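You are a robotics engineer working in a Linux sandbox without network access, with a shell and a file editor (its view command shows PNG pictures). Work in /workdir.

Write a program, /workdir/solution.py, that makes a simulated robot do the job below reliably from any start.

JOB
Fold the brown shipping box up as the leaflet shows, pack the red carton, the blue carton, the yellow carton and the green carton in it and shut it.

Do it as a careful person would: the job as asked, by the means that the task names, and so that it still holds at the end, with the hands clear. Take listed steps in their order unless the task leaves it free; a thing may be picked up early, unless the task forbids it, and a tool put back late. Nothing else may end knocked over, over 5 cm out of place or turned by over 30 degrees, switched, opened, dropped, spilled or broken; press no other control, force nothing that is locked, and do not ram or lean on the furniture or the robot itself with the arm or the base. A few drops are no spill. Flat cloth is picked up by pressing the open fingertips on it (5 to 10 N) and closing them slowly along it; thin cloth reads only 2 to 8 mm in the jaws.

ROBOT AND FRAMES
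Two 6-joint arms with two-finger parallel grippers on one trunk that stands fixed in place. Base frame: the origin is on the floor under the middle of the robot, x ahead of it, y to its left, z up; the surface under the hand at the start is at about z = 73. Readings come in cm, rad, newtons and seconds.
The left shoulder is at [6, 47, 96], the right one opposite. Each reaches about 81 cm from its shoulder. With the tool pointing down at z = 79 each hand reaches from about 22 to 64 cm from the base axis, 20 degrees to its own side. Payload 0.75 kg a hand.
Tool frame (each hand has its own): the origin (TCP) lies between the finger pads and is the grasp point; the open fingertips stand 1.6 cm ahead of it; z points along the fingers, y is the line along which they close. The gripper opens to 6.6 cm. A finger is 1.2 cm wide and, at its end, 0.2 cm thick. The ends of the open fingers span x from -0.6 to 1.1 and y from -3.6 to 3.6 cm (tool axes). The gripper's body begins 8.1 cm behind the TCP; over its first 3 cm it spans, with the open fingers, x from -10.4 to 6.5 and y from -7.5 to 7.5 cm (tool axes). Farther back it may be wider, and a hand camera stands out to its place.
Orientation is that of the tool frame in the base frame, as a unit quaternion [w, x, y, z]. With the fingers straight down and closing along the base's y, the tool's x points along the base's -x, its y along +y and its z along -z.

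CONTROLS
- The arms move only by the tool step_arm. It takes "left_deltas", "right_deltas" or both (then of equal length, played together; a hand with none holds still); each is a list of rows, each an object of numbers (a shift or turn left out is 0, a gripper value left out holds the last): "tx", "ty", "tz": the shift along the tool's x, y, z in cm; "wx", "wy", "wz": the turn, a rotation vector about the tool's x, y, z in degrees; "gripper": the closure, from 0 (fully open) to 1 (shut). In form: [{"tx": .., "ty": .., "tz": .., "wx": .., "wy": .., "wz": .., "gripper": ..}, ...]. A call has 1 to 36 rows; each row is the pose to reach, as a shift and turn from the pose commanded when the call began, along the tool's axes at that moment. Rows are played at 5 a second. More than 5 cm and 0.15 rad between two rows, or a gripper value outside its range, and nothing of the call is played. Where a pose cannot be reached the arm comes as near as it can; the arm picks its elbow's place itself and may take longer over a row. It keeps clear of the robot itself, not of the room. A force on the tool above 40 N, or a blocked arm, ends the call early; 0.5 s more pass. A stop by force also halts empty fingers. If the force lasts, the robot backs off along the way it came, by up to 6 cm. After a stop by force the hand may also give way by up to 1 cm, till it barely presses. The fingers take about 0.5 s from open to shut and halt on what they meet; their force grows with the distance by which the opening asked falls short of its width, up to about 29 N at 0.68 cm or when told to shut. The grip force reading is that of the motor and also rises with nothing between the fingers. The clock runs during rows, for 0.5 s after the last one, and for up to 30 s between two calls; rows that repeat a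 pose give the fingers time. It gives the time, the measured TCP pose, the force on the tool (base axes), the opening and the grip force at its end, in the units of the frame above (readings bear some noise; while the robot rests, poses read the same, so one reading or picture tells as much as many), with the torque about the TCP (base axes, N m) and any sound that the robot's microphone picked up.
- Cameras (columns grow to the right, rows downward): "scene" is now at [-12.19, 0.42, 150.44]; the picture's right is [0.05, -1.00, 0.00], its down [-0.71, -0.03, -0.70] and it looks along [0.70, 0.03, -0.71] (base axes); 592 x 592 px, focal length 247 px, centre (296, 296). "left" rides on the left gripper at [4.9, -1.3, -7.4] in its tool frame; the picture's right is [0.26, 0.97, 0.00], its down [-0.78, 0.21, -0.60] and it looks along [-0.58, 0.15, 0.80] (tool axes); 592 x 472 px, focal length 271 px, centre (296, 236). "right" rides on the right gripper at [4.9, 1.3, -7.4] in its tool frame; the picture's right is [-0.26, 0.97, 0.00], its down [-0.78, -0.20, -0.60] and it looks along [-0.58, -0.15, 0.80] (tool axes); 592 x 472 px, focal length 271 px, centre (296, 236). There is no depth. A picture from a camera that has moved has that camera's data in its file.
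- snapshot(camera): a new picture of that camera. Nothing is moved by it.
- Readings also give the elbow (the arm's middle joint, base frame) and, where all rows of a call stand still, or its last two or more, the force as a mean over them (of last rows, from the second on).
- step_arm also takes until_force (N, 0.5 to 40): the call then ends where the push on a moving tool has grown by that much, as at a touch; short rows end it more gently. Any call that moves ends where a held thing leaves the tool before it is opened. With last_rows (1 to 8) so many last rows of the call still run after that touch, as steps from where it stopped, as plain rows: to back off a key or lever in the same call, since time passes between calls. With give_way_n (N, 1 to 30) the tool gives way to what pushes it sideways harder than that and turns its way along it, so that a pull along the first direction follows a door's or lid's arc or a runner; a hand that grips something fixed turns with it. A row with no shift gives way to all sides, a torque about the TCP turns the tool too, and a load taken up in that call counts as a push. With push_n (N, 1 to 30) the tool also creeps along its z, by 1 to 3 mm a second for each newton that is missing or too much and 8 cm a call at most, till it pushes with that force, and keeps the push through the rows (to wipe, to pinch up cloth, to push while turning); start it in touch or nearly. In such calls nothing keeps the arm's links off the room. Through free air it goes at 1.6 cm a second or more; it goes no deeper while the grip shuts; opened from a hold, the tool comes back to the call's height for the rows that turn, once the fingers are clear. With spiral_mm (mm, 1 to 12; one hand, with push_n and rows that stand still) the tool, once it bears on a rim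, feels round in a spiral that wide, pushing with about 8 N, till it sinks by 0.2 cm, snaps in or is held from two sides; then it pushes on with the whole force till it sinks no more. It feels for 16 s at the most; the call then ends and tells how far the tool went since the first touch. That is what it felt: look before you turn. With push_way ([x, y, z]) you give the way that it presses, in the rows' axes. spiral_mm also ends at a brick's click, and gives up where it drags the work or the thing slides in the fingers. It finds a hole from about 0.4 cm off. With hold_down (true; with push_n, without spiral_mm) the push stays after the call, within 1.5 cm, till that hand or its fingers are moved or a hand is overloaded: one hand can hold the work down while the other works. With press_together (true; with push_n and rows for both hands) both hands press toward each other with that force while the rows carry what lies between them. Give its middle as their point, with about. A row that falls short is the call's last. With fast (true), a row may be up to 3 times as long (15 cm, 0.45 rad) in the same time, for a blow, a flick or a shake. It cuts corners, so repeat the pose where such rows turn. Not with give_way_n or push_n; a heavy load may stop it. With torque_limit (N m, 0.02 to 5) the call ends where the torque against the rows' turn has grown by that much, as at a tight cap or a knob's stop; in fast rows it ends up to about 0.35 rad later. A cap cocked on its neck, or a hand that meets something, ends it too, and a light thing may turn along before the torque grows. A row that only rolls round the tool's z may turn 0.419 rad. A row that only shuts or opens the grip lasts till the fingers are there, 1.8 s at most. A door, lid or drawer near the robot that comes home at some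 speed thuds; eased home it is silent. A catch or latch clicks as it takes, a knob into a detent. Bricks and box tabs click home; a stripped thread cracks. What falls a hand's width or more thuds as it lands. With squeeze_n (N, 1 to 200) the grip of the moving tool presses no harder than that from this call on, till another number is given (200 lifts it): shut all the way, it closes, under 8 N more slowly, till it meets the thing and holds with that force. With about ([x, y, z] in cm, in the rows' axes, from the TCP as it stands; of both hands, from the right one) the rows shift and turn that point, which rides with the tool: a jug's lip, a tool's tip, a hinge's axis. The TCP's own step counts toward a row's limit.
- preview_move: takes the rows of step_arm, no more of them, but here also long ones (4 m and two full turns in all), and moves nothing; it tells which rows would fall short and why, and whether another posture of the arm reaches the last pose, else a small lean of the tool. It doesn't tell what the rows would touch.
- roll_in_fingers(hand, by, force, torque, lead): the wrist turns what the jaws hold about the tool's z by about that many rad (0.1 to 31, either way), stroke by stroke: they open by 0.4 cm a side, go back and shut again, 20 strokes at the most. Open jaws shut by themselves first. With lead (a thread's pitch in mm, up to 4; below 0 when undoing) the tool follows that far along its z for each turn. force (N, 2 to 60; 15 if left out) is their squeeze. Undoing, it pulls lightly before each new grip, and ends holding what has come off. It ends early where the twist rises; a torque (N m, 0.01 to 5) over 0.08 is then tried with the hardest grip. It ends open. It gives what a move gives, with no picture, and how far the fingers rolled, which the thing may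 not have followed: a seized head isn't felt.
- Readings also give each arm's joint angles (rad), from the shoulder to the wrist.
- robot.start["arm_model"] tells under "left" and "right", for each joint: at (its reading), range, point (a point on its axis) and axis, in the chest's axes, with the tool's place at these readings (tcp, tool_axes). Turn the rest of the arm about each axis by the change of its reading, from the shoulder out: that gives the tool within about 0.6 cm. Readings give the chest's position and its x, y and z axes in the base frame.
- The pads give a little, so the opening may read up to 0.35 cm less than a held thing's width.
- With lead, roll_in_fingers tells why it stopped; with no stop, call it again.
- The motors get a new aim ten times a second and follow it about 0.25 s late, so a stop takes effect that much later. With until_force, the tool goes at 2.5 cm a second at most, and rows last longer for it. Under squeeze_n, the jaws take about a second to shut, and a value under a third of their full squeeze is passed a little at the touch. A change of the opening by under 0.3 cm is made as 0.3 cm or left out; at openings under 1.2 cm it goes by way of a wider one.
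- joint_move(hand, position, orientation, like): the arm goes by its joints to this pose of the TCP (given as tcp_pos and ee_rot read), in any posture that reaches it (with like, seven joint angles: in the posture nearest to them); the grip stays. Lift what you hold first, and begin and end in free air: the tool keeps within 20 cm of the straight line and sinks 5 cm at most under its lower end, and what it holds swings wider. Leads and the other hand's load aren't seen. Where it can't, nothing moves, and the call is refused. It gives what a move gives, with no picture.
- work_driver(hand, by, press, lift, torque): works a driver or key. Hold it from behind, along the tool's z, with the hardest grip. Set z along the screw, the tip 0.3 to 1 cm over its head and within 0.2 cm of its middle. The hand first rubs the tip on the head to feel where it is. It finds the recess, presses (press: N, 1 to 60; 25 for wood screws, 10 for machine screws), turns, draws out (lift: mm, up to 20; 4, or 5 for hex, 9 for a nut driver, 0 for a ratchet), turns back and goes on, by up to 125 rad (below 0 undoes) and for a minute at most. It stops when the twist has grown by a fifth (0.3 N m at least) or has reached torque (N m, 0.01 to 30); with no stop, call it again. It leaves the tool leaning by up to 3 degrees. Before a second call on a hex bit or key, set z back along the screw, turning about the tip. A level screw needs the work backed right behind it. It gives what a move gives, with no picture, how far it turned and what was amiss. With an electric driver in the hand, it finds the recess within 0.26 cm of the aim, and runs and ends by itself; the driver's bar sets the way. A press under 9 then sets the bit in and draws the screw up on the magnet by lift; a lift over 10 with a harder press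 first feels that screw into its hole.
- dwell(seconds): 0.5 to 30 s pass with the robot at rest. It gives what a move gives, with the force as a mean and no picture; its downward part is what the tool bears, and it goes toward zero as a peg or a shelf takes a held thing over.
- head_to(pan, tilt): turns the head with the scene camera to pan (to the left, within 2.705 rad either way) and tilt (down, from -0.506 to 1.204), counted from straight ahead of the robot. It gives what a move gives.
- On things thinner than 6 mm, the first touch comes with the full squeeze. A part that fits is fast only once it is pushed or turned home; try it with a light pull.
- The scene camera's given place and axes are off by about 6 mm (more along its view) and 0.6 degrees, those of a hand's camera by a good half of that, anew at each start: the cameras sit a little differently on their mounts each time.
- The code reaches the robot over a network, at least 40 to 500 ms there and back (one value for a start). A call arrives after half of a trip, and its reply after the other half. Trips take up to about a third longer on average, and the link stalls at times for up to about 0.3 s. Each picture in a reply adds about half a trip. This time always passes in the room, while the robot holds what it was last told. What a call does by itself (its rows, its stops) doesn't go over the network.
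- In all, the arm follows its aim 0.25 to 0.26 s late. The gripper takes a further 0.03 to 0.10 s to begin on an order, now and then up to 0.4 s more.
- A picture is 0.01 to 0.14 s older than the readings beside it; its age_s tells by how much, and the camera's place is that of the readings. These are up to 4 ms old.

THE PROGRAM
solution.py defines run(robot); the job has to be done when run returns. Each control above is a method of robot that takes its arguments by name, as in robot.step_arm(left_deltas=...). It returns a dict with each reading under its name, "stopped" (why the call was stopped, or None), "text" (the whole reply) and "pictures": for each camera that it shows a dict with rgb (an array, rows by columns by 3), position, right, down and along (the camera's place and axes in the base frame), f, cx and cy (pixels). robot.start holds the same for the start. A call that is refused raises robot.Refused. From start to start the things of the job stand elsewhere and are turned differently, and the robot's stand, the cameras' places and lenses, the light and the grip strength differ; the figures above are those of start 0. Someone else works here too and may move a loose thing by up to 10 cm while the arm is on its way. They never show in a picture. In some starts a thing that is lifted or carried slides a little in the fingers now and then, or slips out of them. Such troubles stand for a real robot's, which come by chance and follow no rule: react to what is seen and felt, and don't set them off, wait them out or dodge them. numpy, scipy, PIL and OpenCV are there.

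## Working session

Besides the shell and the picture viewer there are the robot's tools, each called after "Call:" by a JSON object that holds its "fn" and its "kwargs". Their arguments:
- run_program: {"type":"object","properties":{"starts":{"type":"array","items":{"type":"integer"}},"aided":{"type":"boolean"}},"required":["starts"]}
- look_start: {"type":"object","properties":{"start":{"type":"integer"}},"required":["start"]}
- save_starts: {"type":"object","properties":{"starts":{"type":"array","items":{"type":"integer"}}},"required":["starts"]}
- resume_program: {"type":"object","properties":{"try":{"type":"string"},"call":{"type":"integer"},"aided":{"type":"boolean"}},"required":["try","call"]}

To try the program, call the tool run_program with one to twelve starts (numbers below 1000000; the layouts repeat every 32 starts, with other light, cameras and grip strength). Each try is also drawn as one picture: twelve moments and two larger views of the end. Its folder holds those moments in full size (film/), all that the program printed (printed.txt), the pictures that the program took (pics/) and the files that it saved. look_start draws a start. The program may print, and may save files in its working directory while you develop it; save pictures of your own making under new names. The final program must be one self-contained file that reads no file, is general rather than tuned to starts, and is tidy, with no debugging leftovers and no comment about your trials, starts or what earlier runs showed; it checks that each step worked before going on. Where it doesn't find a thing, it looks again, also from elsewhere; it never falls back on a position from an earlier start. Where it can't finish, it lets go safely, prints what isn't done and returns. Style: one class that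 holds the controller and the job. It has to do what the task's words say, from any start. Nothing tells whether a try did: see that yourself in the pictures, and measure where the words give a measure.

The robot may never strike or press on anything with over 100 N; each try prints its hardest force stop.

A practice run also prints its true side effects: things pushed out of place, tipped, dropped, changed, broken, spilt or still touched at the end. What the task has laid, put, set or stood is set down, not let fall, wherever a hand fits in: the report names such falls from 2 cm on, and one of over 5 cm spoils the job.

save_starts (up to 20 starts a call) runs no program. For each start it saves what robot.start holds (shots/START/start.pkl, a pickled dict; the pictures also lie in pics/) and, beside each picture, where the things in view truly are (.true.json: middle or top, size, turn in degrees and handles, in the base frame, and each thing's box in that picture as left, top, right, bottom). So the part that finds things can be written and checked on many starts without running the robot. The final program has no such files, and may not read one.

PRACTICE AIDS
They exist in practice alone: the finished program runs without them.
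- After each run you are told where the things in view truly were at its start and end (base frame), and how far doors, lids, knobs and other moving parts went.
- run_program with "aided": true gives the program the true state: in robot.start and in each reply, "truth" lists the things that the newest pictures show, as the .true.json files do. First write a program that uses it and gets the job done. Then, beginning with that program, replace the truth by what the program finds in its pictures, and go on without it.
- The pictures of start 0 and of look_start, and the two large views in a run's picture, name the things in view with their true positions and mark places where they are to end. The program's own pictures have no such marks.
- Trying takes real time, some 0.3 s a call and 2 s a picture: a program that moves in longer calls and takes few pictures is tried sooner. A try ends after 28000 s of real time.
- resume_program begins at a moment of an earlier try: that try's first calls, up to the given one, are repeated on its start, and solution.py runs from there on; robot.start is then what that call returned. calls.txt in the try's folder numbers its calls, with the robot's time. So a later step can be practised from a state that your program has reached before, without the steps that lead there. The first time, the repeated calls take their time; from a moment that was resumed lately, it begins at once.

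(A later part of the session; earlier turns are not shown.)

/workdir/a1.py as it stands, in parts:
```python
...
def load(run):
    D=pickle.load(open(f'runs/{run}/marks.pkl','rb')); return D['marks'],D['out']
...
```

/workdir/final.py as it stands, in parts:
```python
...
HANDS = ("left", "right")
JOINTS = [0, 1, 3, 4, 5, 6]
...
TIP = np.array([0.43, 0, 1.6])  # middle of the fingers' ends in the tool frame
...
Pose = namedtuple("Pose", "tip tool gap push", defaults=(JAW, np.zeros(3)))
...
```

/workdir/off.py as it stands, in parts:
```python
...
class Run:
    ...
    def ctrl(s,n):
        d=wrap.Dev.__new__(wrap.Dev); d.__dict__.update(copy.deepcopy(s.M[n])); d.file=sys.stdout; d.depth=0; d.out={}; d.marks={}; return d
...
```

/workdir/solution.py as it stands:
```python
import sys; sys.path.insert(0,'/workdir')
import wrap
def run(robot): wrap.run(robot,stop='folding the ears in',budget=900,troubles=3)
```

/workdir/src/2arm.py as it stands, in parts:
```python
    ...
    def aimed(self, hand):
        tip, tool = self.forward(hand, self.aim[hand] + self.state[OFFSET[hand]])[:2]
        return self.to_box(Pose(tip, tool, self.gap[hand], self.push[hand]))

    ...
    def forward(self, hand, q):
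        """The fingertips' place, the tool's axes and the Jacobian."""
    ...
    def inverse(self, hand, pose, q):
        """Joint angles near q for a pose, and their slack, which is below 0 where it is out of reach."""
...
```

```bash
cd /workdir; cat src/6lid.py; cat wrap.py; cat sol.sh lg.sh
```

```text
    # The lid's wings and flap

    def by_faces(self, name, along, style, angle, gap=0, aside=0, away=0, **changed):
        """Jaws astride a panel of the lid that stands at an angle, their tips close to its crease."""
        panel = PANELS[name]
        rotation, shift = panel_frames(self.angles(**changed))["lid"]
        axis, (c, s) = abs(np.cross(panel.out, Z)), cos_sin(angle)
        rising, inward = panel.out * c + Z * s, Z * c - panel.out * s
        point = [*panel.hinge, CARD / 2] + along * axis + (0.4 if gap > 4 else 0.6) * rising - (gap / 2 - aside) * inward
        pose = posed(shift + rotation @ point, -rotation @ rising, rotation @ axis, style, gap)
        return moved(pose, -away * pose.tool[:, 2])

    def lift_lid(self):
        """Creases the back wall, so that the lid stays off the table."""
        self.hold_front(LID_SPOT)
        self.survey(self.rear, y=14)
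        self.fork_up(self.rear, np.array([0, HALF_WIDTH, CARD / 2]), 24.05, -8.3, 6, 2, 90, 25)
        self.expect("back", 26)
        self.expect("lid", 1, 3)

    def fold_in_air(self, name):
        """Folds a wing or the flap of the raised lid by its faces."""
        def wing(style):
            at, start = partial(self.by_faces, name, 2.5, style), self.angle(name) + 40
            return [at(start, 4.6, 0.3, 5), at(start, 4.6, 0.3), *map(at, np.linspace(start, 133, 6)), at(133), at(108),
                    at(85), at(85, 2.5, 1.2), at(85, 2.5, 1.2, 6)]

        def flap(style):
            def at(slope, *rest):
                return self.by_faces(name, 0, style, *rest, back=slope, lid=0)

            slope, start = self.angle("back") + self.angle("lid"), self.angle(name) + 42
            return [at(slope, start, 4.6, 0.3, 5), at(slope, start, 4.6, 0.3), at(slope, start),
                    *(at(*pair) for pair in ((8, 70), (3, 100), (2, 141), (2, 141), (15, 110), (28, 68))),
                    at(28, 68, 3, 1.5), at(28, 68, 3, 1.5, 6)]

        if self.angle("back") + self.angle("lid") < 16:
            self.lift_lid()
        self.hold_front(FOLD_SPOTS[name])
        self.survey(self.rear, "back", y=14)
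        way, options = (flap, styles(0, 15, 30, -15)) if name == "flap" else (wing, styles(30, 40, 20))
        poses = way(self.approach(self.rear, way, options))
        self.go(self.rear, *poses[:2])
        self.go(self.rear, poses[2], poses[2], step=0.5)
        self.expect(name, 70)
        self.go(self.rear, *poses[3:-1], step=1.2, swing=0.08)
        self.go(self.rear, poses[-1])
        self.survey(self.rear, "back", name, y=18)

    def overfold_wing(self, name):
        """Bites a wing flat onto the lid, after which it leans inward enough to pass the side wall."""
        self.hold_front(SWEEP_SPOT)
        self.bite(self.rear, name, 0, WING, 166)
        self.expect(name, 98)
        self.expect("back", 0, 2)
        self.expect("lid", 0, 2)
        self.survey(self.rear, "back", name, y=18)

    # The cartons

    def carton_grip(self, hold, place, up=0, gap=0):
        """The grip on a carton at (x, y, yaw) in the base frame; hold is (turn from its long side, lean, flip)."""
        side = about(Z, place[2] + hold[0])[:, 0]
        return self.to_box(posed(np.array([*place[:2], TABLE + 0.7 + up]), -Z, side, hold[1:], gap))

    def move_carton(self, name, goal, yaws, holds, floor=0):
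        """Carries a carton as low as the card allows to (x, y) in the base frame and sets it down at one of the yaws."""
        (length, width, _), before = CARTONS[name], self.cartons[name]
        hand, card = HANDS[int(before[1] < 0)], self.card_points() - TABLE * Z

        def height(place):
            return card[np.linalg.norm(card[:, :2] - place[:2], axis=1) < length / 2 + 4, 2].max(initial=2.4) + 0.8

        def way(option):
            (hold, yaw), start = option, self.cartons[name]
            end = np.array([*goal, start[2] + (yaw - start[2] + 180) % 360 - 180])
            at, gap = partial(self.carton_grip, hold), JAW if hold[0] else width + 2.2
            release = width + 0.9 if floor else gap
            return [at(start, 9, gap), at(start, 0, gap), at(start),
                    *(at(place, height(place)) for place in np.linspace(start, end, 3 + int(abs(end - start)[:2].sum() / 4))),
                    at(end, floor - 0.1), at(end, floor - 0.1, release), at(end, 9, release)]

        options = [(hold, yaw) for hold in holds for yaw in yaws]
        self.travel(hand, way(self.choose(hand, way, options, 0.15))[0])
        if not self.note_cartons(self.snap(hand), [name], 0.75) or np.linalg.norm((self.cartons[name] - before)[:2]) > 4:
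            self.park(hand)
            return self.find_cartons([name])
        poses = way(self.choose(hand, way, options, 0.15))
        self.travel(hand, poses[0])
        self.go(hand, poses[1])
        self.go(hand, poses[2], squeeze_n=16)
        for stretch in (poses[3:4], poses[4:-3], poses[-3:-2]):
            if self.width(hand) > width - 0.6:
                self.go(hand, *stretch, step=1.6)
        if self.width(hand) > width - 0.6:
            self.go(hand, poses[-2], squeeze_n=200)
            self.go(hand, poses[-1])
            if self.note_cartons(self.snap(hand), [name], 0.6):
                return self.park(hand)
        self.let_go(hand)
        self.find_cartons([name])

    def is_aside(self, place, margin=0):
        """Whether a place is out of the area that the folding needs, and in easy reach."""
        x, y = place[:2]
        return not -38 - margin < self.mirror * y < 31 + margin and np.hypot(x - 6, abs(y) - 47) < 52 - margin

    def free_place(self, name):
        """The nearest bit of bare table out of the way, within reach of the hand on a carton's side."""
        shots, here = [self.snap("scene")], self.cartons[name]
        hand, left = HANDS[int(here[1] < 0)], np.sign(here[1])
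        target = self.to_box(Pose(np.array([40, 44 * left, TABLE]), np.eye(3))).tip
        self.take_view(hand, target, target + 36 * Z, (X, -X))
        shots.append(self.snap(hand))
        self.note_cartons(shots[-1], CARTONS)
        ring = np.array([[radius * c, radius * s, 0] for radius in (2, 5, 7) for c, s in map(cos_sin, range(0, 360, 30))])

        def cost(place):
            bare = max(np.mean(self.sample(shot.card, self.view(shot, self.state).project(ring + [*place, TABLE]),
                                           np.zeros((len(ring), 2)), np.zeros(1)) < -0.4) for shot in shots)
            crowd = min(np.linalg.norm(other[:2] - place) for key, other in self.cartons.items() if key != name)
            return np.linalg.norm(place - here[:2]) + 200 * (1 - bare) + 20 * max(0, 12 - crowd)

        places = [np.array([x, y * left]) for x in range(32, 53, 2) for y in range(34, 56, 2)]
        return min((place for place in places if self.is_aside(place, 3)), key=cost)

    def make_room(self):
        def step():
            length, width, _ = CARTONS[name]
            turns = (0, 90, 18, -18, 72, 108) if length == width else (0, 18, -18, 32, -32) + (90,) * (length < 6)
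            holds = [(turn, *style) for turn in turns for style in styles(0, 14, -14, 26, -26, 36, -36, 45, -45)]
            self.move_carton(name, self.free_place(name), self.cartons[name][2] + np.array([0, 50, -50]), holds)

        self.find_cartons(CARTONS)
        for name in sorted(CARTONS, key=lambda name: -abs(self.cartons[name][1])):
            self.until(f"moving the {name} carton aside", lambda: self.is_aside(self.cartons[name]), step)

    def is_packed(self, name):
        """Whether the carton lies in the box, clear of the wings and the flap."""
        (origin, axes), (length, width, _), (x, y, yaw) = self.box_frame(), CARTONS[name], self.cartons[name]
        corners = prism(whole([(length / 2, -width / 2), (length / 2, width / 2)]), 0) @ about(Z, yaw).T
        return (abs((corners + [x, y, TABLE] - origin) @ axes)[:, :2] < (8.2, 6.2)).all()

    def pack(self):
        def step():
            self.observe("scene")
            self.bring(PACK_SPOT, 2)
            self.let_go(*HANDS)
            (origin, axes), (length, width, _), (x, y) = self.box_frame(), CARTONS[name], SLOTS[name]
            holds = [(turn, *style) for style in styles(0, 12, -12, 24, -24) for turn in (0, 90)[:1 + (length == width)]]
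            yaws = bearing(*axes[:2, 0]) + np.arange(0, 360, 90 if length == width else 180)
            self.move_carton(name, (origin + axes @ [x, -self.mirror * y, 0])[:2], yaws, holds, CARD)

        self.bring(PACK_SPOT)
        self.let_go(*HANDS)
        self.find_cartons(CARTONS)
        for name in CARTONS:
            self.until(f"packing the {name} carton", partial(self.is_packed, name), step)

    # Shutting

    def on_lid(self, panel, y, z, **angles):
        rotation, shift = panel_frames(self.angles(**angles))[panel]
        return rotation @ [0, y, z] + shift

    def stand_lid_up(self):
        """Sweeps the lid over the box with a fingertip, which creases it, and lets it spring back upright."""
        def finger(style, back, lid, reach):
            point = self.on_lid("lid", 12.95 + reach, -0.5, back=back, lid=lid)
            under = np.array([0, -0.52, -2.04]) * (reach == LID)
            return posed(point + under, np.array([0, -0.67, -0.74]), X, style, 0)

        def sweep(style):
            poses = [finger(style, *station) for station in (
                (10, 0, LID), (30, 0, LID), (50, 0, LID), (68, 0, LID), (80, 10, 11), (88, 20, 8), (90, 35, 7),
                (90, 48, 7), (90, 58, 7), (90, 66, 7))]
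            return [moved(poses[0], 3 * Y + 6 * Z), moved(poses[0], 3 * Y + Z), *poses]

        def hold(style):
            pose = posed(np.array([0, -7.8 + 0.55, 5.1]), -Z, -Y, style, 5)
            return [moved(pose, 4 * Z - 2 * Y), moved(pose, 0.5 * Z), pose, pressed(pose, 20)]

        self.hold_front(SWEEP_SPOT)
        self.survey(self.rear, "back", y=14)
        style = self.approach(self.rear, sweep, styles(0, 15, -15))
        poses, grip = sweep(style), self.aimed(self.fore)
        self.go(self.fore, pressed(grip, 0), swung(pressed(grip, 3), -8.3 * Y, X, 8), swing=0.03)
        self.go(self.rear, *poses[1:3])
        self.move({self.fore: [pressed(grip, 0), grip], self.rear: poses[3:4]}, swing=0.03)
        self.expect("back", 28, 2)
        self.let_go(self.fore)
        self.go(self.fore, *hold(self.approach(self.fore, hold, styles(45, 38, 30), 0.15)), step=1)
        self.go(self.rear, *poses[4:], step=1)
        self.expect("back", 50)
        self.expect("lid", 36)
        self.go(self.rear, *poses[-2:5:-1], finger(style, 60, 30, 11), finger(style, 45, 25, 13), step=1.2)
        self.go(self.rear, moved(self.aimed(self.rear), 5 * Y + 2 * Z))
        self.let_go(*HANDS)
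        self.survey_lid()

    def survey_lid(self):
        """Measures the back wall and the lid from the side."""
        self.loosen(PLACE, (0.6, 0.6, 2))
        self.observe("scene", "back", "lid")
        self.take_view(self.fore, np.array([0, 5, 6]), np.array([14, -14, 30]), (X - Y, -Y, X))
        if not self.observe(self.fore, "back", "lid"):
            raise RuntimeError("the lid is not seen")
        self.park(self.fore)

    def tuck_lid(self):
        """The fore hand takes the lid's front corner in its jaws, draws it down and tucks the flap in."""
        def corner(style, back, lid, behind, tilt, gap=JAW, down=0):
            c, s = cos_sin(tilt)
            point = self.on_lid("lid", 28.25 - behind, 0, back=back, lid=lid)
            return posed(point - (Y * c + Z * s) * gap / 2, Y * s - Z * c, X, style, gap, -down * Z)

        def tucking(style, lid, flap, reach=2.3, off=0.0):
            angles = {"back": 90, "lid": lid, "flap": flap}
            across = self.on_lid("lid", 24.25, 0, **angles) - self.on_lid("flap", 28.25 + reach, -off, **angles)
            pose = corner(style, 90, lid, 4, bearing(*across[1:]), min(JAW, np.linalg.norm(across)))
            return pose._replace(push=max(0, flap - 71) / 12 * Y)

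        def way(style):
            back, lid = self.angle("back"), self.angle("lid")
            start = moved(corner(style, back, lid, 2, 0), 1.2 * Y)
            return [moved(start, 5 * Z), start,
                    *(moved(corner(style, *station), -lead * Y) for *station, lead in (
                        (65, 42, 2.3, 0, 0), (78, 50, 2.8, 0, 0.3), (87, 58, 3.4, 3, 0.6), (90, 66, 4, 8, 0.6))),
                    tucking(style, 70, 112), tucking(style, 80, 112)]

        def backstop(style, off=0, up=0, force=0):
            return posed(np.array([0, 8.3 + 0.8 + off, 3.2 + up]), -Z, Y, style, 5, -force * Y)

        self.bring(SHUT_SPOT, 1.5)
        self.let_go(*HANDS)
        style = self.approach(self.fore, way, styles(0, 12))
        self.go(self.fore, *way(style)[:-2], step=1.2)
        self.expect("back", 86)
        self.expect("lid", 68)
        behind = partial(backstop, self.choose(self.rear, lambda style: [backstop(style, 3, 4), backstop(style)],
                                               styles(45, 55, 25), 0.15))
        self.travel(self.rear, behind(3, 4))
        self.go(self.rear, behind(1), behind(), step=0.8)
        self.go(self.fore, tucking(style, 69, 71, 2.8, 0.3), step=0.6)
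        flaps = 85, 100, 112
        self.move({self.fore: [tucking(style, 70, flap) for flap in flaps],
                   self.rear: [behind(force=(flap - 71) / 12) for flap in flaps]}, step=0.3, swing=0.04)
        self.go(self.fore, tucking(style, 75, 112), tucking(style, 80, 112), step=0.4)
        self.move({self.fore: [corner(style, 90, 80, 4, 12, JAW, 3)], self.rear: [behind()]}, step=0.5)
        self.go(self.fore, corner(style, 90, 85, 4, 6, JAW, 5), *[corner(style, 90, 90, 4, 3, JAW, 12)] * 4, step=0.5)
        self.move({self.fore: [corner(style, 90, 90, 4, 3), moved(corner(style, 90, 90, 4, 3), 6 * Z)],
                   self.rear: [behind(3, 4)]}, step=0.8)
        for name in ("back", "lid", "flap"):
            self.expect(name, 89, 3)
        self.let_go(*HANDS)
        self.wait(3)
        self.survey_lid()

    # The job

    def fold_side_walls(self):
        self.raise_side_wall("near wall", FLAT_SPOT, self.start_near_wall)
        self.raise_side_wall("far wall", WALL_SPOT, self.start_far_wall)

    def fold_ears(self):
        for name in ("near front ear", "far front ear", "near back ear", "far back ear"):
            self.until(f"folding the {name}", lambda: self.angle(name) > 70, partial(self.twist_ear, name), name)

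    def fold_lid_panels(self):
        for name in FOLD_SPOTS:
            self.until(f"folding the {name}", lambda: self.angle(name) > 50, partial(self.fold_in_air, name),
                       "back", name)
        for name in ("near wing", "far wing"):
            self.until(f"bending the {name} in", lambda: self.angle(name) > 86, partial(self.overfold_wing, name),
                       "back", name)

    def shut(self):
        def slope():
            return self.angle("back") + self.angle("lid")

        self.until("shutting the lid", lambda: slope() > 174,
                   lambda: self.stand_lid_up() if slope() < 65 else self.tuck_lid(), "back", "lid", tries=6)

    def stages(self):
        return [("finding the box", self.calibrate), ("making room", self.make_room),
                ("raising the side walls", self.fold_side_walls), ("folding the ears in", self.fold_ears),
                ("rolling the front wall", self.close_front), ("folding the wings and the flap", self.fold_lid_panels),
                ("packing the cartons", self.pack), ("shutting the lid", self.shut)]

    def work(self):
        stages = self.stages()
        try:
            while stages:
                stages[0][1]()
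                stages.pop(0)
            print("The box is folded, packed and shut.")
        except RuntimeError as trouble:
            print(f"Stopped, as {trouble}. Not done: {', '.join(name for name, _ in stages)}.")
        for hand in HANDS:
            try:
                self.let_go(hand)
            except RuntimeError as trouble:
                print(f"The {hand} hand could not be cleared away: {trouble}.")


def run(robot):
    BoxPacker(robot).work()
"""Development wrapper: logs estimates against the truth, saves checkpoints."""
import copy,pickle,sys,time,traceback,os
import numpy as np
import final
from final import *
np.set_printoptions(precision=2,suppress=True,linewidth=200)
SH={'near wall':'nW','far wall':'fW','near front ear':'nfe','far front ear':'ffe','near back ear':'nbe','far back ear':'fbe','front':'fr','top':'top','inner':'in','back':'bk','lid':'lid','flap':'flap','near wing':'nwg','far wing':'fwg'}
def tname(name,m):
    side={'near':'right','far':'left'} if m>0 else {'near':'left','far':'right'}
    w=name.split()
    if w[0] in side: return side[w[0]]+' '+{'wall':'side','wing':'lid wing'}.get(w[1],' '.join(w[1:]))
    return {'front':'front wall','top':'wall top','inner':'inner wall','back':'back wall','lid':'lid','flap':'lid flap'}[name]
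class Proxy:
    def __init__(s,robot,d): s.robot=robot; s.d=d; s.start=robot.start; s.Refused=robot.Refused
    def __getattr__(s,name):
        f=getattr(s.robot,name)
        def call(**k):
            if time.time()-s.d.t0>s.d.budget: raise KeyboardInterrupt
            s.d.n+=1; t=time.time(); r=f(**k); s.d.spent[name]=s.d.spent.get(name,0)+np.array([1,time.time()-t]); s.d.after(name,k,r); return r
        return call
SKIP=('robot','out','marks','file','depth','shots','stop_at','t0','budget','spent','troubles')
class Dev(BoxPacker):
    def __init__(s,robot,src=None):
        s.n=0; s.truth={}; s.marks={}; s.out={}; s.file=open('log.txt','w',buffering=1); s.depth=0; s.stage=0; s.stop_at=None; s.newest={}
        if robot.start['time']>.1:
            old=pickle.load(open(f'/workdir/runs/{src}/marks.pkl','rb'))
            n=max(k for k,v in old['out'].items() if v['time']<=robot.start['time']+.02)
            s.marks={k:v for k,v in old['marks'].items() if k<=n}; s.out={k:v for k,v in old['out'].items() if k<=n}
            s.sag={h:np.zeros(6) for h in HANDS}; s.__dict__.update(copy.deepcopy(s.marks[n])); s.robot=Proxy(robot,s); s.say(f'resumed {src} at {n} stage {s.stage}')
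        else:
            s.take(robot.start); BoxPacker.__init__(s,Proxy(robot,s))
    def say(s,*a): print(*a); print(*a,file=s.file)
    def note(s,*a): print(' '*s.depth+' '.join(map(str,a)),file=s.file)
    def mark(s):
        s.reading={k:v for k,v in s.reading.items() if k not in('pictures','truth','arm_model')}
        s.marks[s.n]=copy.deepcopy({k:v for k,v in s.__dict__.items() if k not in SKIP and not callable(v)})
    def take(s,r):
        s.newest={t['name'].replace('brown shipping box','').strip() or 'box':t for t in r.get('truth') or []}
        s.truth.update(s.newest)
    def tplace(s):
        b=s.truth['box']; return np.array([b['centre'][0],s.mirror*b['centre'][1],(b['yaw'] if s.mirror>0 else 180-b['yaw'])%360])
    def tangle(s,k): return s.truth.get(tname(k,s.mirror),{}).get('now',np.nan)
    def tstr(s):
        if 'box' not in s.truth: return ''
        return f"{s.tplace()} t{s.truth['box']['tilt']} "+' '.join(f"{SH[k]}={s.tangle(k):.0f}{'' if tname(k,s.mirror) in s.newest else '?'}" for k in CREASES if abs(s.tangle(k))>=1.5)
    def estr(s):
        if 'box' not in s.truth: return f'{s.state[PLACE]} '+' '.join(f'{SH[k]}={s.angle(k):.0f}' for k in CREASES if abs(s.angle(k))>=1.5)
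        return f"err {s.state[PLACE]-s.tplace()} "+' '.join(f"{SH[k]}={s.angle(k):.0f}/{s.tangle(k):.0f}" for k in CREASES if abs(s.angle(k)-s.tangle(k))>2.5)
    def after(s,name,k,r):
        s.take(r); o=f'#{s.n} '
        s.out[s.n]=dict(time=r['time'] if 'time' in r else np.nan,name=name,truth=s.newest,reading={a:b for a,b in r.items() if a not in('pictures','truth','text')},
                        args={a:b for a,b in k.items() if 'deltas' not in a})
        odd=[l for l in r['text'].split('\n') if l and not l.startswith(('time','left_','right_','chest','head','left joints','right joints','truth','stops so far','stopped in'))]
        if name=='snapshot': o+='snap '+k['camera']; odd=[]
        else:
            old=s.reading; s.reading=r
            for h in HANDS:
                if h+'_deltas' in k:
                    p=s.reached(h); o+=f"{h[0].upper()}{len(k[h+'_deltas'])} {p.tip} e{p.tip-s.aimed(h).tip} F{(np.array(r[h+'_contact_force'])@s.box_frame()[1]).round(0)} w{p.gap:.1f}/{r[h+'_finger_force']:.0f} "
            s.reading=old
        s.note(o,'|',s.tstr())
        if odd or r.get('stopped'): s.note('  !!',s.n,(r.get('stopped') or '')[:150],odd)
    def play(s,*a,**k): s.mark(); return BoxPacker.play(s,*a,**k)
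    def snap(s,*a): s.mark(); return BoxPacker.snap(s,*a)
    def wait(s,*a): s.mark(); return BoxPacker.wait(s,*a)
    def match_box(s,shot,state):
        f=BoxPacker.match_box(s,shot,state); s.note(f'  fit {shot.name} {f.support}/{f.conflict} d{f.state[PLACE]-s.state[PLACE]} dq{abs(f.state[:12]-s.state[:12]).max()*57.3:.2f}'); return f
    def accept(s,f): BoxPacker.accept(s,f); s.note('  ->',s.estr())
    def choose(s,hand,way,options,enough=.2,neighbour=None):
        o=BoxPacker.choose(s,hand,way,options,enough,neighbour)
        if not isinstance(o,Pose): s.note('  option',o,round(s.room(hand,way(o),neighbour),2))
        return o
    def spot_carton(s,shot,name):
        o,p=BoxPacker.spot_carton(s,shot,name); t=s.truth.get(name+' carton')
        if p is not None: s.note(f'  {name} {o:.2f} {p}',*([f"true {t['centre']} {t['yaw']} t{t['tilt']}"] if t else []))
        return o,p
    def until(s,aim,done,step,*a,**k):
        def step2():
            if s.stop_at and s.stop_at in aim: raise KeyboardInterrupt
            s.note(f'@@ {s.n} {aim} | {s.estr()}')
            try: step()
            except RuntimeError as e: s.note('TROUBLE',e,[f.name for f in traceback.extract_tb(e.__traceback__) if f.name not in('traced','step2')]); s.troubles-=1; s.say('TROUBLE',e); raise (e if s.troubles>0 else KeyboardInterrupt)
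        return BoxPacker.until(s,aim,done,step2,*a,**k)
    def stages(s):
        def staged(k,name,f):
            def g():
                s.stage=k
                if s.stop_at==name: raise KeyboardInterrupt
                s.say(f"== {s.n} {name} t={s.reading['time']:.0f} real {time.time()-s.t0:.0f} | {s.tstr()}"); f()
            return name,g
        return [staged(k,*st) for k,st in enumerate(BoxPacker.stages(s))][s.stage:]
    def save(s): s.mark(); pickle.dump(dict(marks=s.marks,out=s.out),open('marks.pkl','wb'))
def trace(name):
    f=getattr(BoxPacker,name)
    def traced(s,*a,**k):
        s.note('>',name,*[x for x in a if isinstance(x,(str,int,float,np.ndarray))]); s.depth+=1
        try: return f(s,*a,**k)
        finally: s.depth-=1
    setattr(Dev,name,traced)
for name in vars(BoxPacker):
    if name in 'survey approach hold_down grip_wall slide drag carry bite pinch start_near_wall start_far_wall twist_ear fork_up crease_front roll_front press_front lift_lid fold_in_air overfold_wing move_carton find_cartons stand_lid_up survey_lid tuck_lid let_go free_place'.split(): trace(name)
def run(robot,src=None,stop=None,do=None,budget=3000,troubles=99):
    d=Dev(robot,src); d.stop_at=stop; d.t0=time.time(); d.budget=budget; d.spent={}; d.troubles=troubles
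    try: (do or Dev.work)(d)
    except KeyboardInterrupt: pass
    except Exception: d.say(traceback.format_exc())
    finally: d.say(f'end {d.n} real {time.time()-d.t0:.0f} cpu {time.process_time():.0f} {d.spent} | {d.tstr()} | {d.estr()}'); d.save()
#!/bin/bash
cd /workdir; python3 build.py
printf "import sys; sys.path.insert(0,'/workdir')\nimport wrap\ndef run(robot): wrap.run(robot,$1)\n" > solution.py
#!/bin/bash
# lg.sh run from to
awk -v a=$2 -v b=$3 '{if(match($0,/#[0-9]+/)) n=substr($0,RSTART+1,RLENGTH-1)+0; if(n>=a&&n<=b) print}' /workdir/runs/$1/log.txt | sed -E 's/ +/ /g; s/\[ /[/g; s/ \]/]/g' | cut -c1-${4:-170}
```

```bash
cd /workdir; ./lg.sh 075_start7 36 50 200; echo; ./lg.sh 075_start25 90 100 200; echo; ./lg.sh 075_start25 176 183 260
```

```text
 #36 L16 [-19.64 49.14 25.3] e[-0.06 -0.03 -0.66] F[5. 3. -2.] w6.6/0 | [45.7 7.8 153.] t0 
 #37 snap left | [45.7 7.8 153.] t0 
 red 0.72 [32.49 30.43 43.38] true [31.6, 29.3, 74.2] -46.0 t0
 blue 0.96 [34.49 38.65 97.36] true [34.7, 38.7, 74.2] -82.0 t0
> move_carton red [44. 46.] [43.38 93.38 -6.62]
 option ((0, 0, 1), np.float64(43.37973277882582)) 0.45
 #38 L21 [-5.79 39.89 10.25] e[-0.05 -0.28 0.55] F[-1. -2. 1.] w6.6/0 | [45.7 7.8 153.] t0 
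 #39 snap left | [45.7 7.8 153.] t0 
 red 0.97 [31.56 29.17 44.09] true [31.6, 29.3, 74.2] -46.0 t0
 option ((0, 0, 1), np.float64(43.37973277882582)) 0.45
 #40 L2 [-4.56 39.23 10.25] e[-0.23 -0.25 0.55] F[-1. -1. 1.] w6.6/0 | [45.7 7.8 153.] t0 
 #41 L5 [-3.81 39.99 0.04] e[0.51 0.51 -0.66] F[-0. -1. 4.] w6.6/0 | [45.7 7.8 153.] t0 
 #42 L1 [-3.75 39.9 -0.06] e[0.57 0.42 -0.76] F[-2. -2. 4.] w4.3/15 | [45.7 7.8 153.] t0 
 #43 L2 [-3.94 39.7 3.3] e[0.39 0.22 -0.6] F[0. 1. -4.] w4.3/15 | [45.7 7.8 153.] t0 
 #44 L18 [-22.23 48.69 2.67] e[0.87 -0.04 -1.23] F[5. 2. 1.] w4.3/16 | [45.7 7.8 153.] t0 
 #45 L3 [-22.39 48.71 -0.04] e[0.72 -0.02 -0.64] F[3. 1. 15.] w4.3/16 | [45.7 7.8 153.] t0 
 #46 L1 [-22.08 49.51 -0.02] e[1.03 0.77 -0.62] F[2. 1. 2.] w5.8/0 | [45.7 7.8 153.] t0 
 !! 46 stopped in row 1 (left hand): the force on the tool passed its limit at 52 N (the readings are from after the stop); the commanded pose is now the mea []
TROUBLE stopped in row 1 (left hand): the force on the tool passed its limit at 52 N (the readings are from after the stop); the commanded pose is now the measured one ['step', 'move_carton', 'go', 'm
TROUBLE stopped in row 1 (left hand): the force on the tool passed its limit at 52 N (the readings are from after the stop); the commanded pose is now the measured one
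> let_go left right
 #47 L2 [-22.16 49.66 -0.02] e[-0.08 0.15 0.] F[7. 3. 24.] w6.5/0 | [45.7 7.8 153.] t0 
 #48 L3 [-21.88 49.86 4.92] e[0.35 0.39 -1.05] F[-0. 0. -3.] w6.5/0 | [45.7 7.8 153.] t0 
 #49 L1 [-21.92 49.75 6.95] e[0.31 0.29 -1.05] F[2. 0. -3.] w6.5/0 | [45.7 7.8 153.] t0 
 #50 L8 [-4.65 43.97 18.35] e[0.05 0.36 -0.65] F[-3. -5. -0.] w6.5/0 | [45.7 7.8 153.] t0 

 #90 L2 [0.42 -9.03 6.07] e[0.42 -0.03 -0.34] F[2. -2. 1.] w3.9/0 | [44.4 4.1 179.] t0 
 #91 L3 [0.09 -9.95 12.53] e[0.09 -0.32 0.15] F[1. -1. -3.] w3.9/0 | [44.4 4.1 179.] t0 
 #92 L8 [14.37 -28.78 19.44] e[-0.07 -0.33 0.44] F[-4. 2. -0.] w6.6/0 | [44.4 4.1 179.] t0 
 #93 snap scene | [44.4 4.1 179.] t0 
 fit scene 320/0 d[-0.07 -0.02 0.17] dq0.02
 -> err [-0.51 0.2 0.2] 
 > survey left
 #94 L22 [0.81 3.08 22.86] e[0.47 0.14 -1.] F[6. -6. -2.] w6.6/0 | [44.4 4.1 179.] t0 
 #95 snap left | [44.4 4.1 179.] t0 
 fit left 164/1 d[-0.04 -0. -0.1] dq0.01
 -> err [-0.55 0.2 0.1] 
 #96 L22 [13.98 -28.52 19.41] e[-0.32 -0.04 0.41] F[-4. 3. 0.] w6.6/0 | [44.4 4.1 179.] t0 
 @@ 96 moving the box | err [-0.55 0.2 0.1] 
 > let_go left right
 > drag [42.5 3. 180.]
 > approach left 0.1
 option ((0, -9), 12) 0.42
 #97 L9 [0.54 -8.79 7.14] e[0.54 0.21 -0.86] F[4. -4. 1.] w1.6/0 | [44.4 4.1 179.] t0 
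 #98 L1 [0.33 -8.91 6.47] e[0.33 0.09 0.06] F[-1. 1. 2.] w1.6/0 | [44.4 4.1 179.] t0 
 #99 snap left | [44.4 4.1 179.] t0 
 fit left 21/2 d[-0.05 0.13 0.35] dq0.06
 -> err [-0.61 0.33 0.45] 
 > approach right 0.1
 option ((0, 20), 12) 0.47
 #100 R8 [0.35 19.93 7.11] e[0.35 -0.07 -0.89] F[5. 3. 1.] w1.6/0 | [44.4 4.1 179.] t0 

 #176 L14 [8.31 -4.81 9.1] e[-0.08 0.19 0.54] F[-4. 4. -1.] w6.6/0 | [45. 2.1 181.] t0 nW=74
 #177 snap left | [45. 2.1 181.] t0 nW=74
 fit left 159/0 d[-0.08 0.01 -0.29] dq0.05
 -> err [-0.34 0.29 0.43] 
 #178 L7 [8.58 -5.25 0.55] e[0.19 -0.25 -0.61] F[3. -3. 2.] w6.6/0 | [45. 2.1 181.] t0 nW=74
 #179 L5 [8.35 -5.11 0.09] e[-0.03 -0.11 -0.47] F[3. -4. 18.] w6.5/0 | [45. 2.1 181.] t0 nW=74
 #180 L3 [7.59 -5.07 0.14] e[-0.31 -0.06 -0.42] F[2. -2. 14.] w4.9/1 | [45. 2.1 181.] t0 nW=82
 #181 L1 [7.58 -5.04 0.15] e[-0.33 -0.04 -0.41] F[-1. 1. 1.] w5.3/0 | [45.2 2.1 181.] t0 nW=78
 !! 181 ["left hand out of reach, approached as far as the arm can: row 1 (row 1: the arm can't take that pose from this posture; short by 0.0 cm and 0.052 rad)"]
TROUBLE a pose was out of reach ['step', 'bite', 'go', 'move', 'play', 'play', 'halt']
TROUBLE a pose was out of reach
> let_go left right
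 #182 L2 [7.16 -4.74 -0.] e[-0.41 0.3 -0.15] F[6. -4. 26.] w5.2/0 | [45.4 1.8 181.] t0 nW=77
 #183 L3 [8.19 -7.49 3.44] e[0.63 -1.22 -2.58] F[-3. 3. -3.] w5.3/0 | [45.1 2.6 181.] t0 nW=74
```

```bash
cd /workdir; cat off.py; cat a3.py
```

```text
import pickle,json,glob,sys,copy,os,numpy as np,cv2
from PIL import Image
from final import *
import wrap
np.set_printoptions(precision=2,suppress=True,linewidth=200)
class Run:
    def __init__(s,run):
        D=pickle.load(open(f'/workdir/runs/{run}/marks.pkl','rb')); s.M,s.O=D['marks'],D['out']
        files=[f for f in sorted(glob.glob(f'/workdir/runs/{run}/pics/*.png'),key=lambda f:int(os.path.basename(f).split('_')[0])) if not os.path.basename(f).startswith('000')]
        ns=[n for n in sorted(s.O) if s.O[n]['name']=='snapshot']
        s.files=dict(zip(ns[::-1],files[::-1]))
    def ctrl(s,n):
        d=wrap.Dev.__new__(wrap.Dev); d.__dict__.update(copy.deepcopy(s.M[n])); d.file=sys.stdout; d.depth=0; d.out={}; d.marks={}; return d
    def pic(s,n):
        f=s.files[n]; p=json.load(open(f[:-3]+'json')); p['rgb']=np.array(Image.open(f).convert('RGB')); return s.O[n]['args']['camera'],p
    def shot(s,n):
        d=s.ctrl(n-1); d.truth.update(s.O[n]['truth']); cam,p=s.pic(n); sh=d.develop(cam,p); sh.raw=p['rgb']; return d,sh
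def overlay(d,sh,state=None,scale=2,card=False):
    state=d.state if state is None else state
    im=np.repeat(((sh.card[...,None]+1.3)*98).astype(np.uint8),3,2) if card else sh.raw
    im=cv2.resize(im,None,fx=scale,fy=scale,interpolation=cv2.INTER_CUBIC); v=d.view(sh,state)
    for p in v.project(d.box_outline(sh,v,state)[0]): cv2.circle(im,tuple(((p+.5)*scale*4).astype(int)),4,(255,0,0),-1,cv2.LINE_AA,2)
    return im
def sheet(ims,out,cols=2):
    h=max(i.shape[0] for i in ims); w=max(i.shape[1] for i in ims); S=np.zeros((h*((len(ims)+cols-1)//cols),w*cols,3),np.uint8)
    for k,i in enumerate(ims): S[k//cols*h:k//cols*h+i.shape[0],k%cols*w:k%cols*w+i.shape[1]]=i
    Image.fromarray(S).save(out)
from off import *
np.set_printoptions(precision=2,suppress=True,linewidth=200)
def data(run):
    R=Run(run); M,O=R.M,R.O; out={h:[] for h in HANDS}
    for n in sorted(O):
        if O[n]['name']!='step_arm' or n not in M or n-1 not in M or O[n]['reading']['stopped']: continue
        d=R.ctrl(n)
        for h in HANDS:
            if np.allclose(M[n-1]['aim'][h],d.aim[h]) or d.push[h].any() or d.aimed(h).tip[2]<6: continue
            lead=M[n-1]['sag'][h]+(LEAD_UP+LEAD_DOWN+d.heading[h]*(LEAD_UP-LEAD_DOWN))/2
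            q=np.array(O[n]['reading'][h+'_joint angles'])[JOINTS]; tip,tool,J=d.forward(h,q)
            com=tip-15*tool[:,2]-2*tool[:,0]; arm=J[2]+np.cross(J[3:].T,com-tip)[:,2]
            out[h].append(np.r_[(d.aim[h]+lead-q)*1000,d.heading[h],arm,q,O[n]['args'].get('fast',0)])
    return {h:np.array(v) for h,v in out.items()}
for run in sys.argv[1:]:
    for h,A in data(run).items():
        print(run,h,len(A))
        for j in range(6):
            hd=A[:,6+j]; ok=abs(hd)>.9
            F=np.c_[np.ones(len(A)),hd,A[:,12+j],A[:,18+j],hd*(1-A[:,24])]
            if j==1: F=np.c_[F,hd*A[:,13]]
            if j==3: F=np.c_[F,A[:,23],A[:,22]]
            if j==5: F=np.c_[F,A[:,21]]
            c=np.linalg.lstsq(F[ok],A[ok,j],rcond=None)[0]; print('  ',j,c,'res',(A[ok,j]-F[ok]@c).std().round(1),'raw',(A[ok,j]-np.polyval(np.polyfit(hd[ok],A[ok,j],1),hd[ok])).std().round(1))
```

```bash
cd /workdir; cat > a4.py <<'EOF'
from off import *
np.set_printoptions(precision=2,suppress=True,linewidth=200)
def data(run):
    R=Run(run); M,O=R.M,R.O; out={h:[] for h in HANDS}
    for n in sorted(O):
        if O[n]['name']!='step_arm' or n not in M or n-1 not in M or O[n]['reading']['stopped']: continue
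        d=R.ctrl(n)
        for h in HANDS:
            if np.allclose(M[n-1]['aim'][h],d.aim[h]) or d.push[h].any() or d.aimed(h).tip[2]<6: continue
            tcp,tool=d.sent[h]; qc,_=d.inverse(h,Pose(tcp+tool@TIP,tool),d.aim[h]+0)
            q=np.array(O[n]['reading'][h+'_joint angles'])[JOINTS]; tip,tool,J=d.forward(h,q)
            com=tip-15*tool[:,2]-2*tool[:,0]; arm=J[2]+np.cross(J[3:].T,com-tip)[:,2]
            out[h].append(np.r_[(qc-q)*1000,d.heading[h],arm,q,O[n]['args'].get('fast',0),n,(q-np.array(M[n-1]['reading'][h+'_joint angles'])[JOINTS])*1000])
    return {h:np.array(v) for h,v in out.items()}
if __name__=='__main__':
    D={(run,h):A for run in sys.argv[1:] for h,A in data(run).items()}
    pickle.dump(D,open('lead.pkl','wb'))
    for k,A in D.items(): print(k,len(A))
EOF
python3 a4.py 074_start0 074_start7 075_start0 075_start7 075_start25
cat > a5.py <<'EOF'
import pickle,numpy as np,cv2
np.set_printoptions(precision=1,suppress=True,linewidth=200)
D=pickle.load(open('lead.pkl','rb'))
keys=[k for k in D if k[0].startswith('075')]
S=np.full((6*190,len(keys)*260,3),255,np.uint8)
for c,k in enumerate(keys):
    A=D[k]
    for j in range(6):
        x=A[:,12+j] if j else A[:,18]*30
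        x0,x1=x.min()-1,x.max()+1
        cv2.rectangle(S,(c*260,j*190),(c*260+258,j*190+188),(180,180,180))
        sc=2 if j==1 else 4
        y0=j*190+(60 if j==1 else 95)
        for t in range(-60,61,10):
            y=y0-t*sc
            if j*190<y<j*190+190: cv2.line(S,(c*260,y),(c*260+258,y),(230,230,230) if t else (120,120,120))
        for a,xx in zip(A,x):
            col=(255,0,0) if a[6+j]>.9 else (0,0,255) if a[6+j]<-.9 else (0,160,0)
            cv2.circle(S,(int(c*260+5+250*(xx-x0)/(x1-x0)),int(np.clip(y0-a[j]*sc,j*190+2,j*190+186))),3,col,1 if a[24] else -1)
        cv2.putText(S,f'{k[0][9:]}{k[1][0]} j{j} {x0:.0f}..{x1:.0f}',(c*260+3,j*190+12),0,.4,(0,0,0))
cv2.imwrite('pics/lead.png',S[...,::-1])
EOF
python3 a5.py
```

```text
('074_start0', 'left') 9
('074_start0', 'right') 20
('074_start7', 'left') 15
('074_start7', 'right') 14
('075_start0', 'left') 61
('075_start0', 'right') 43
('075_start7', 'left') 37
('075_start7', 'right') 62
('075_start25', 'left') 58
('075_start25', 'right') 29
```

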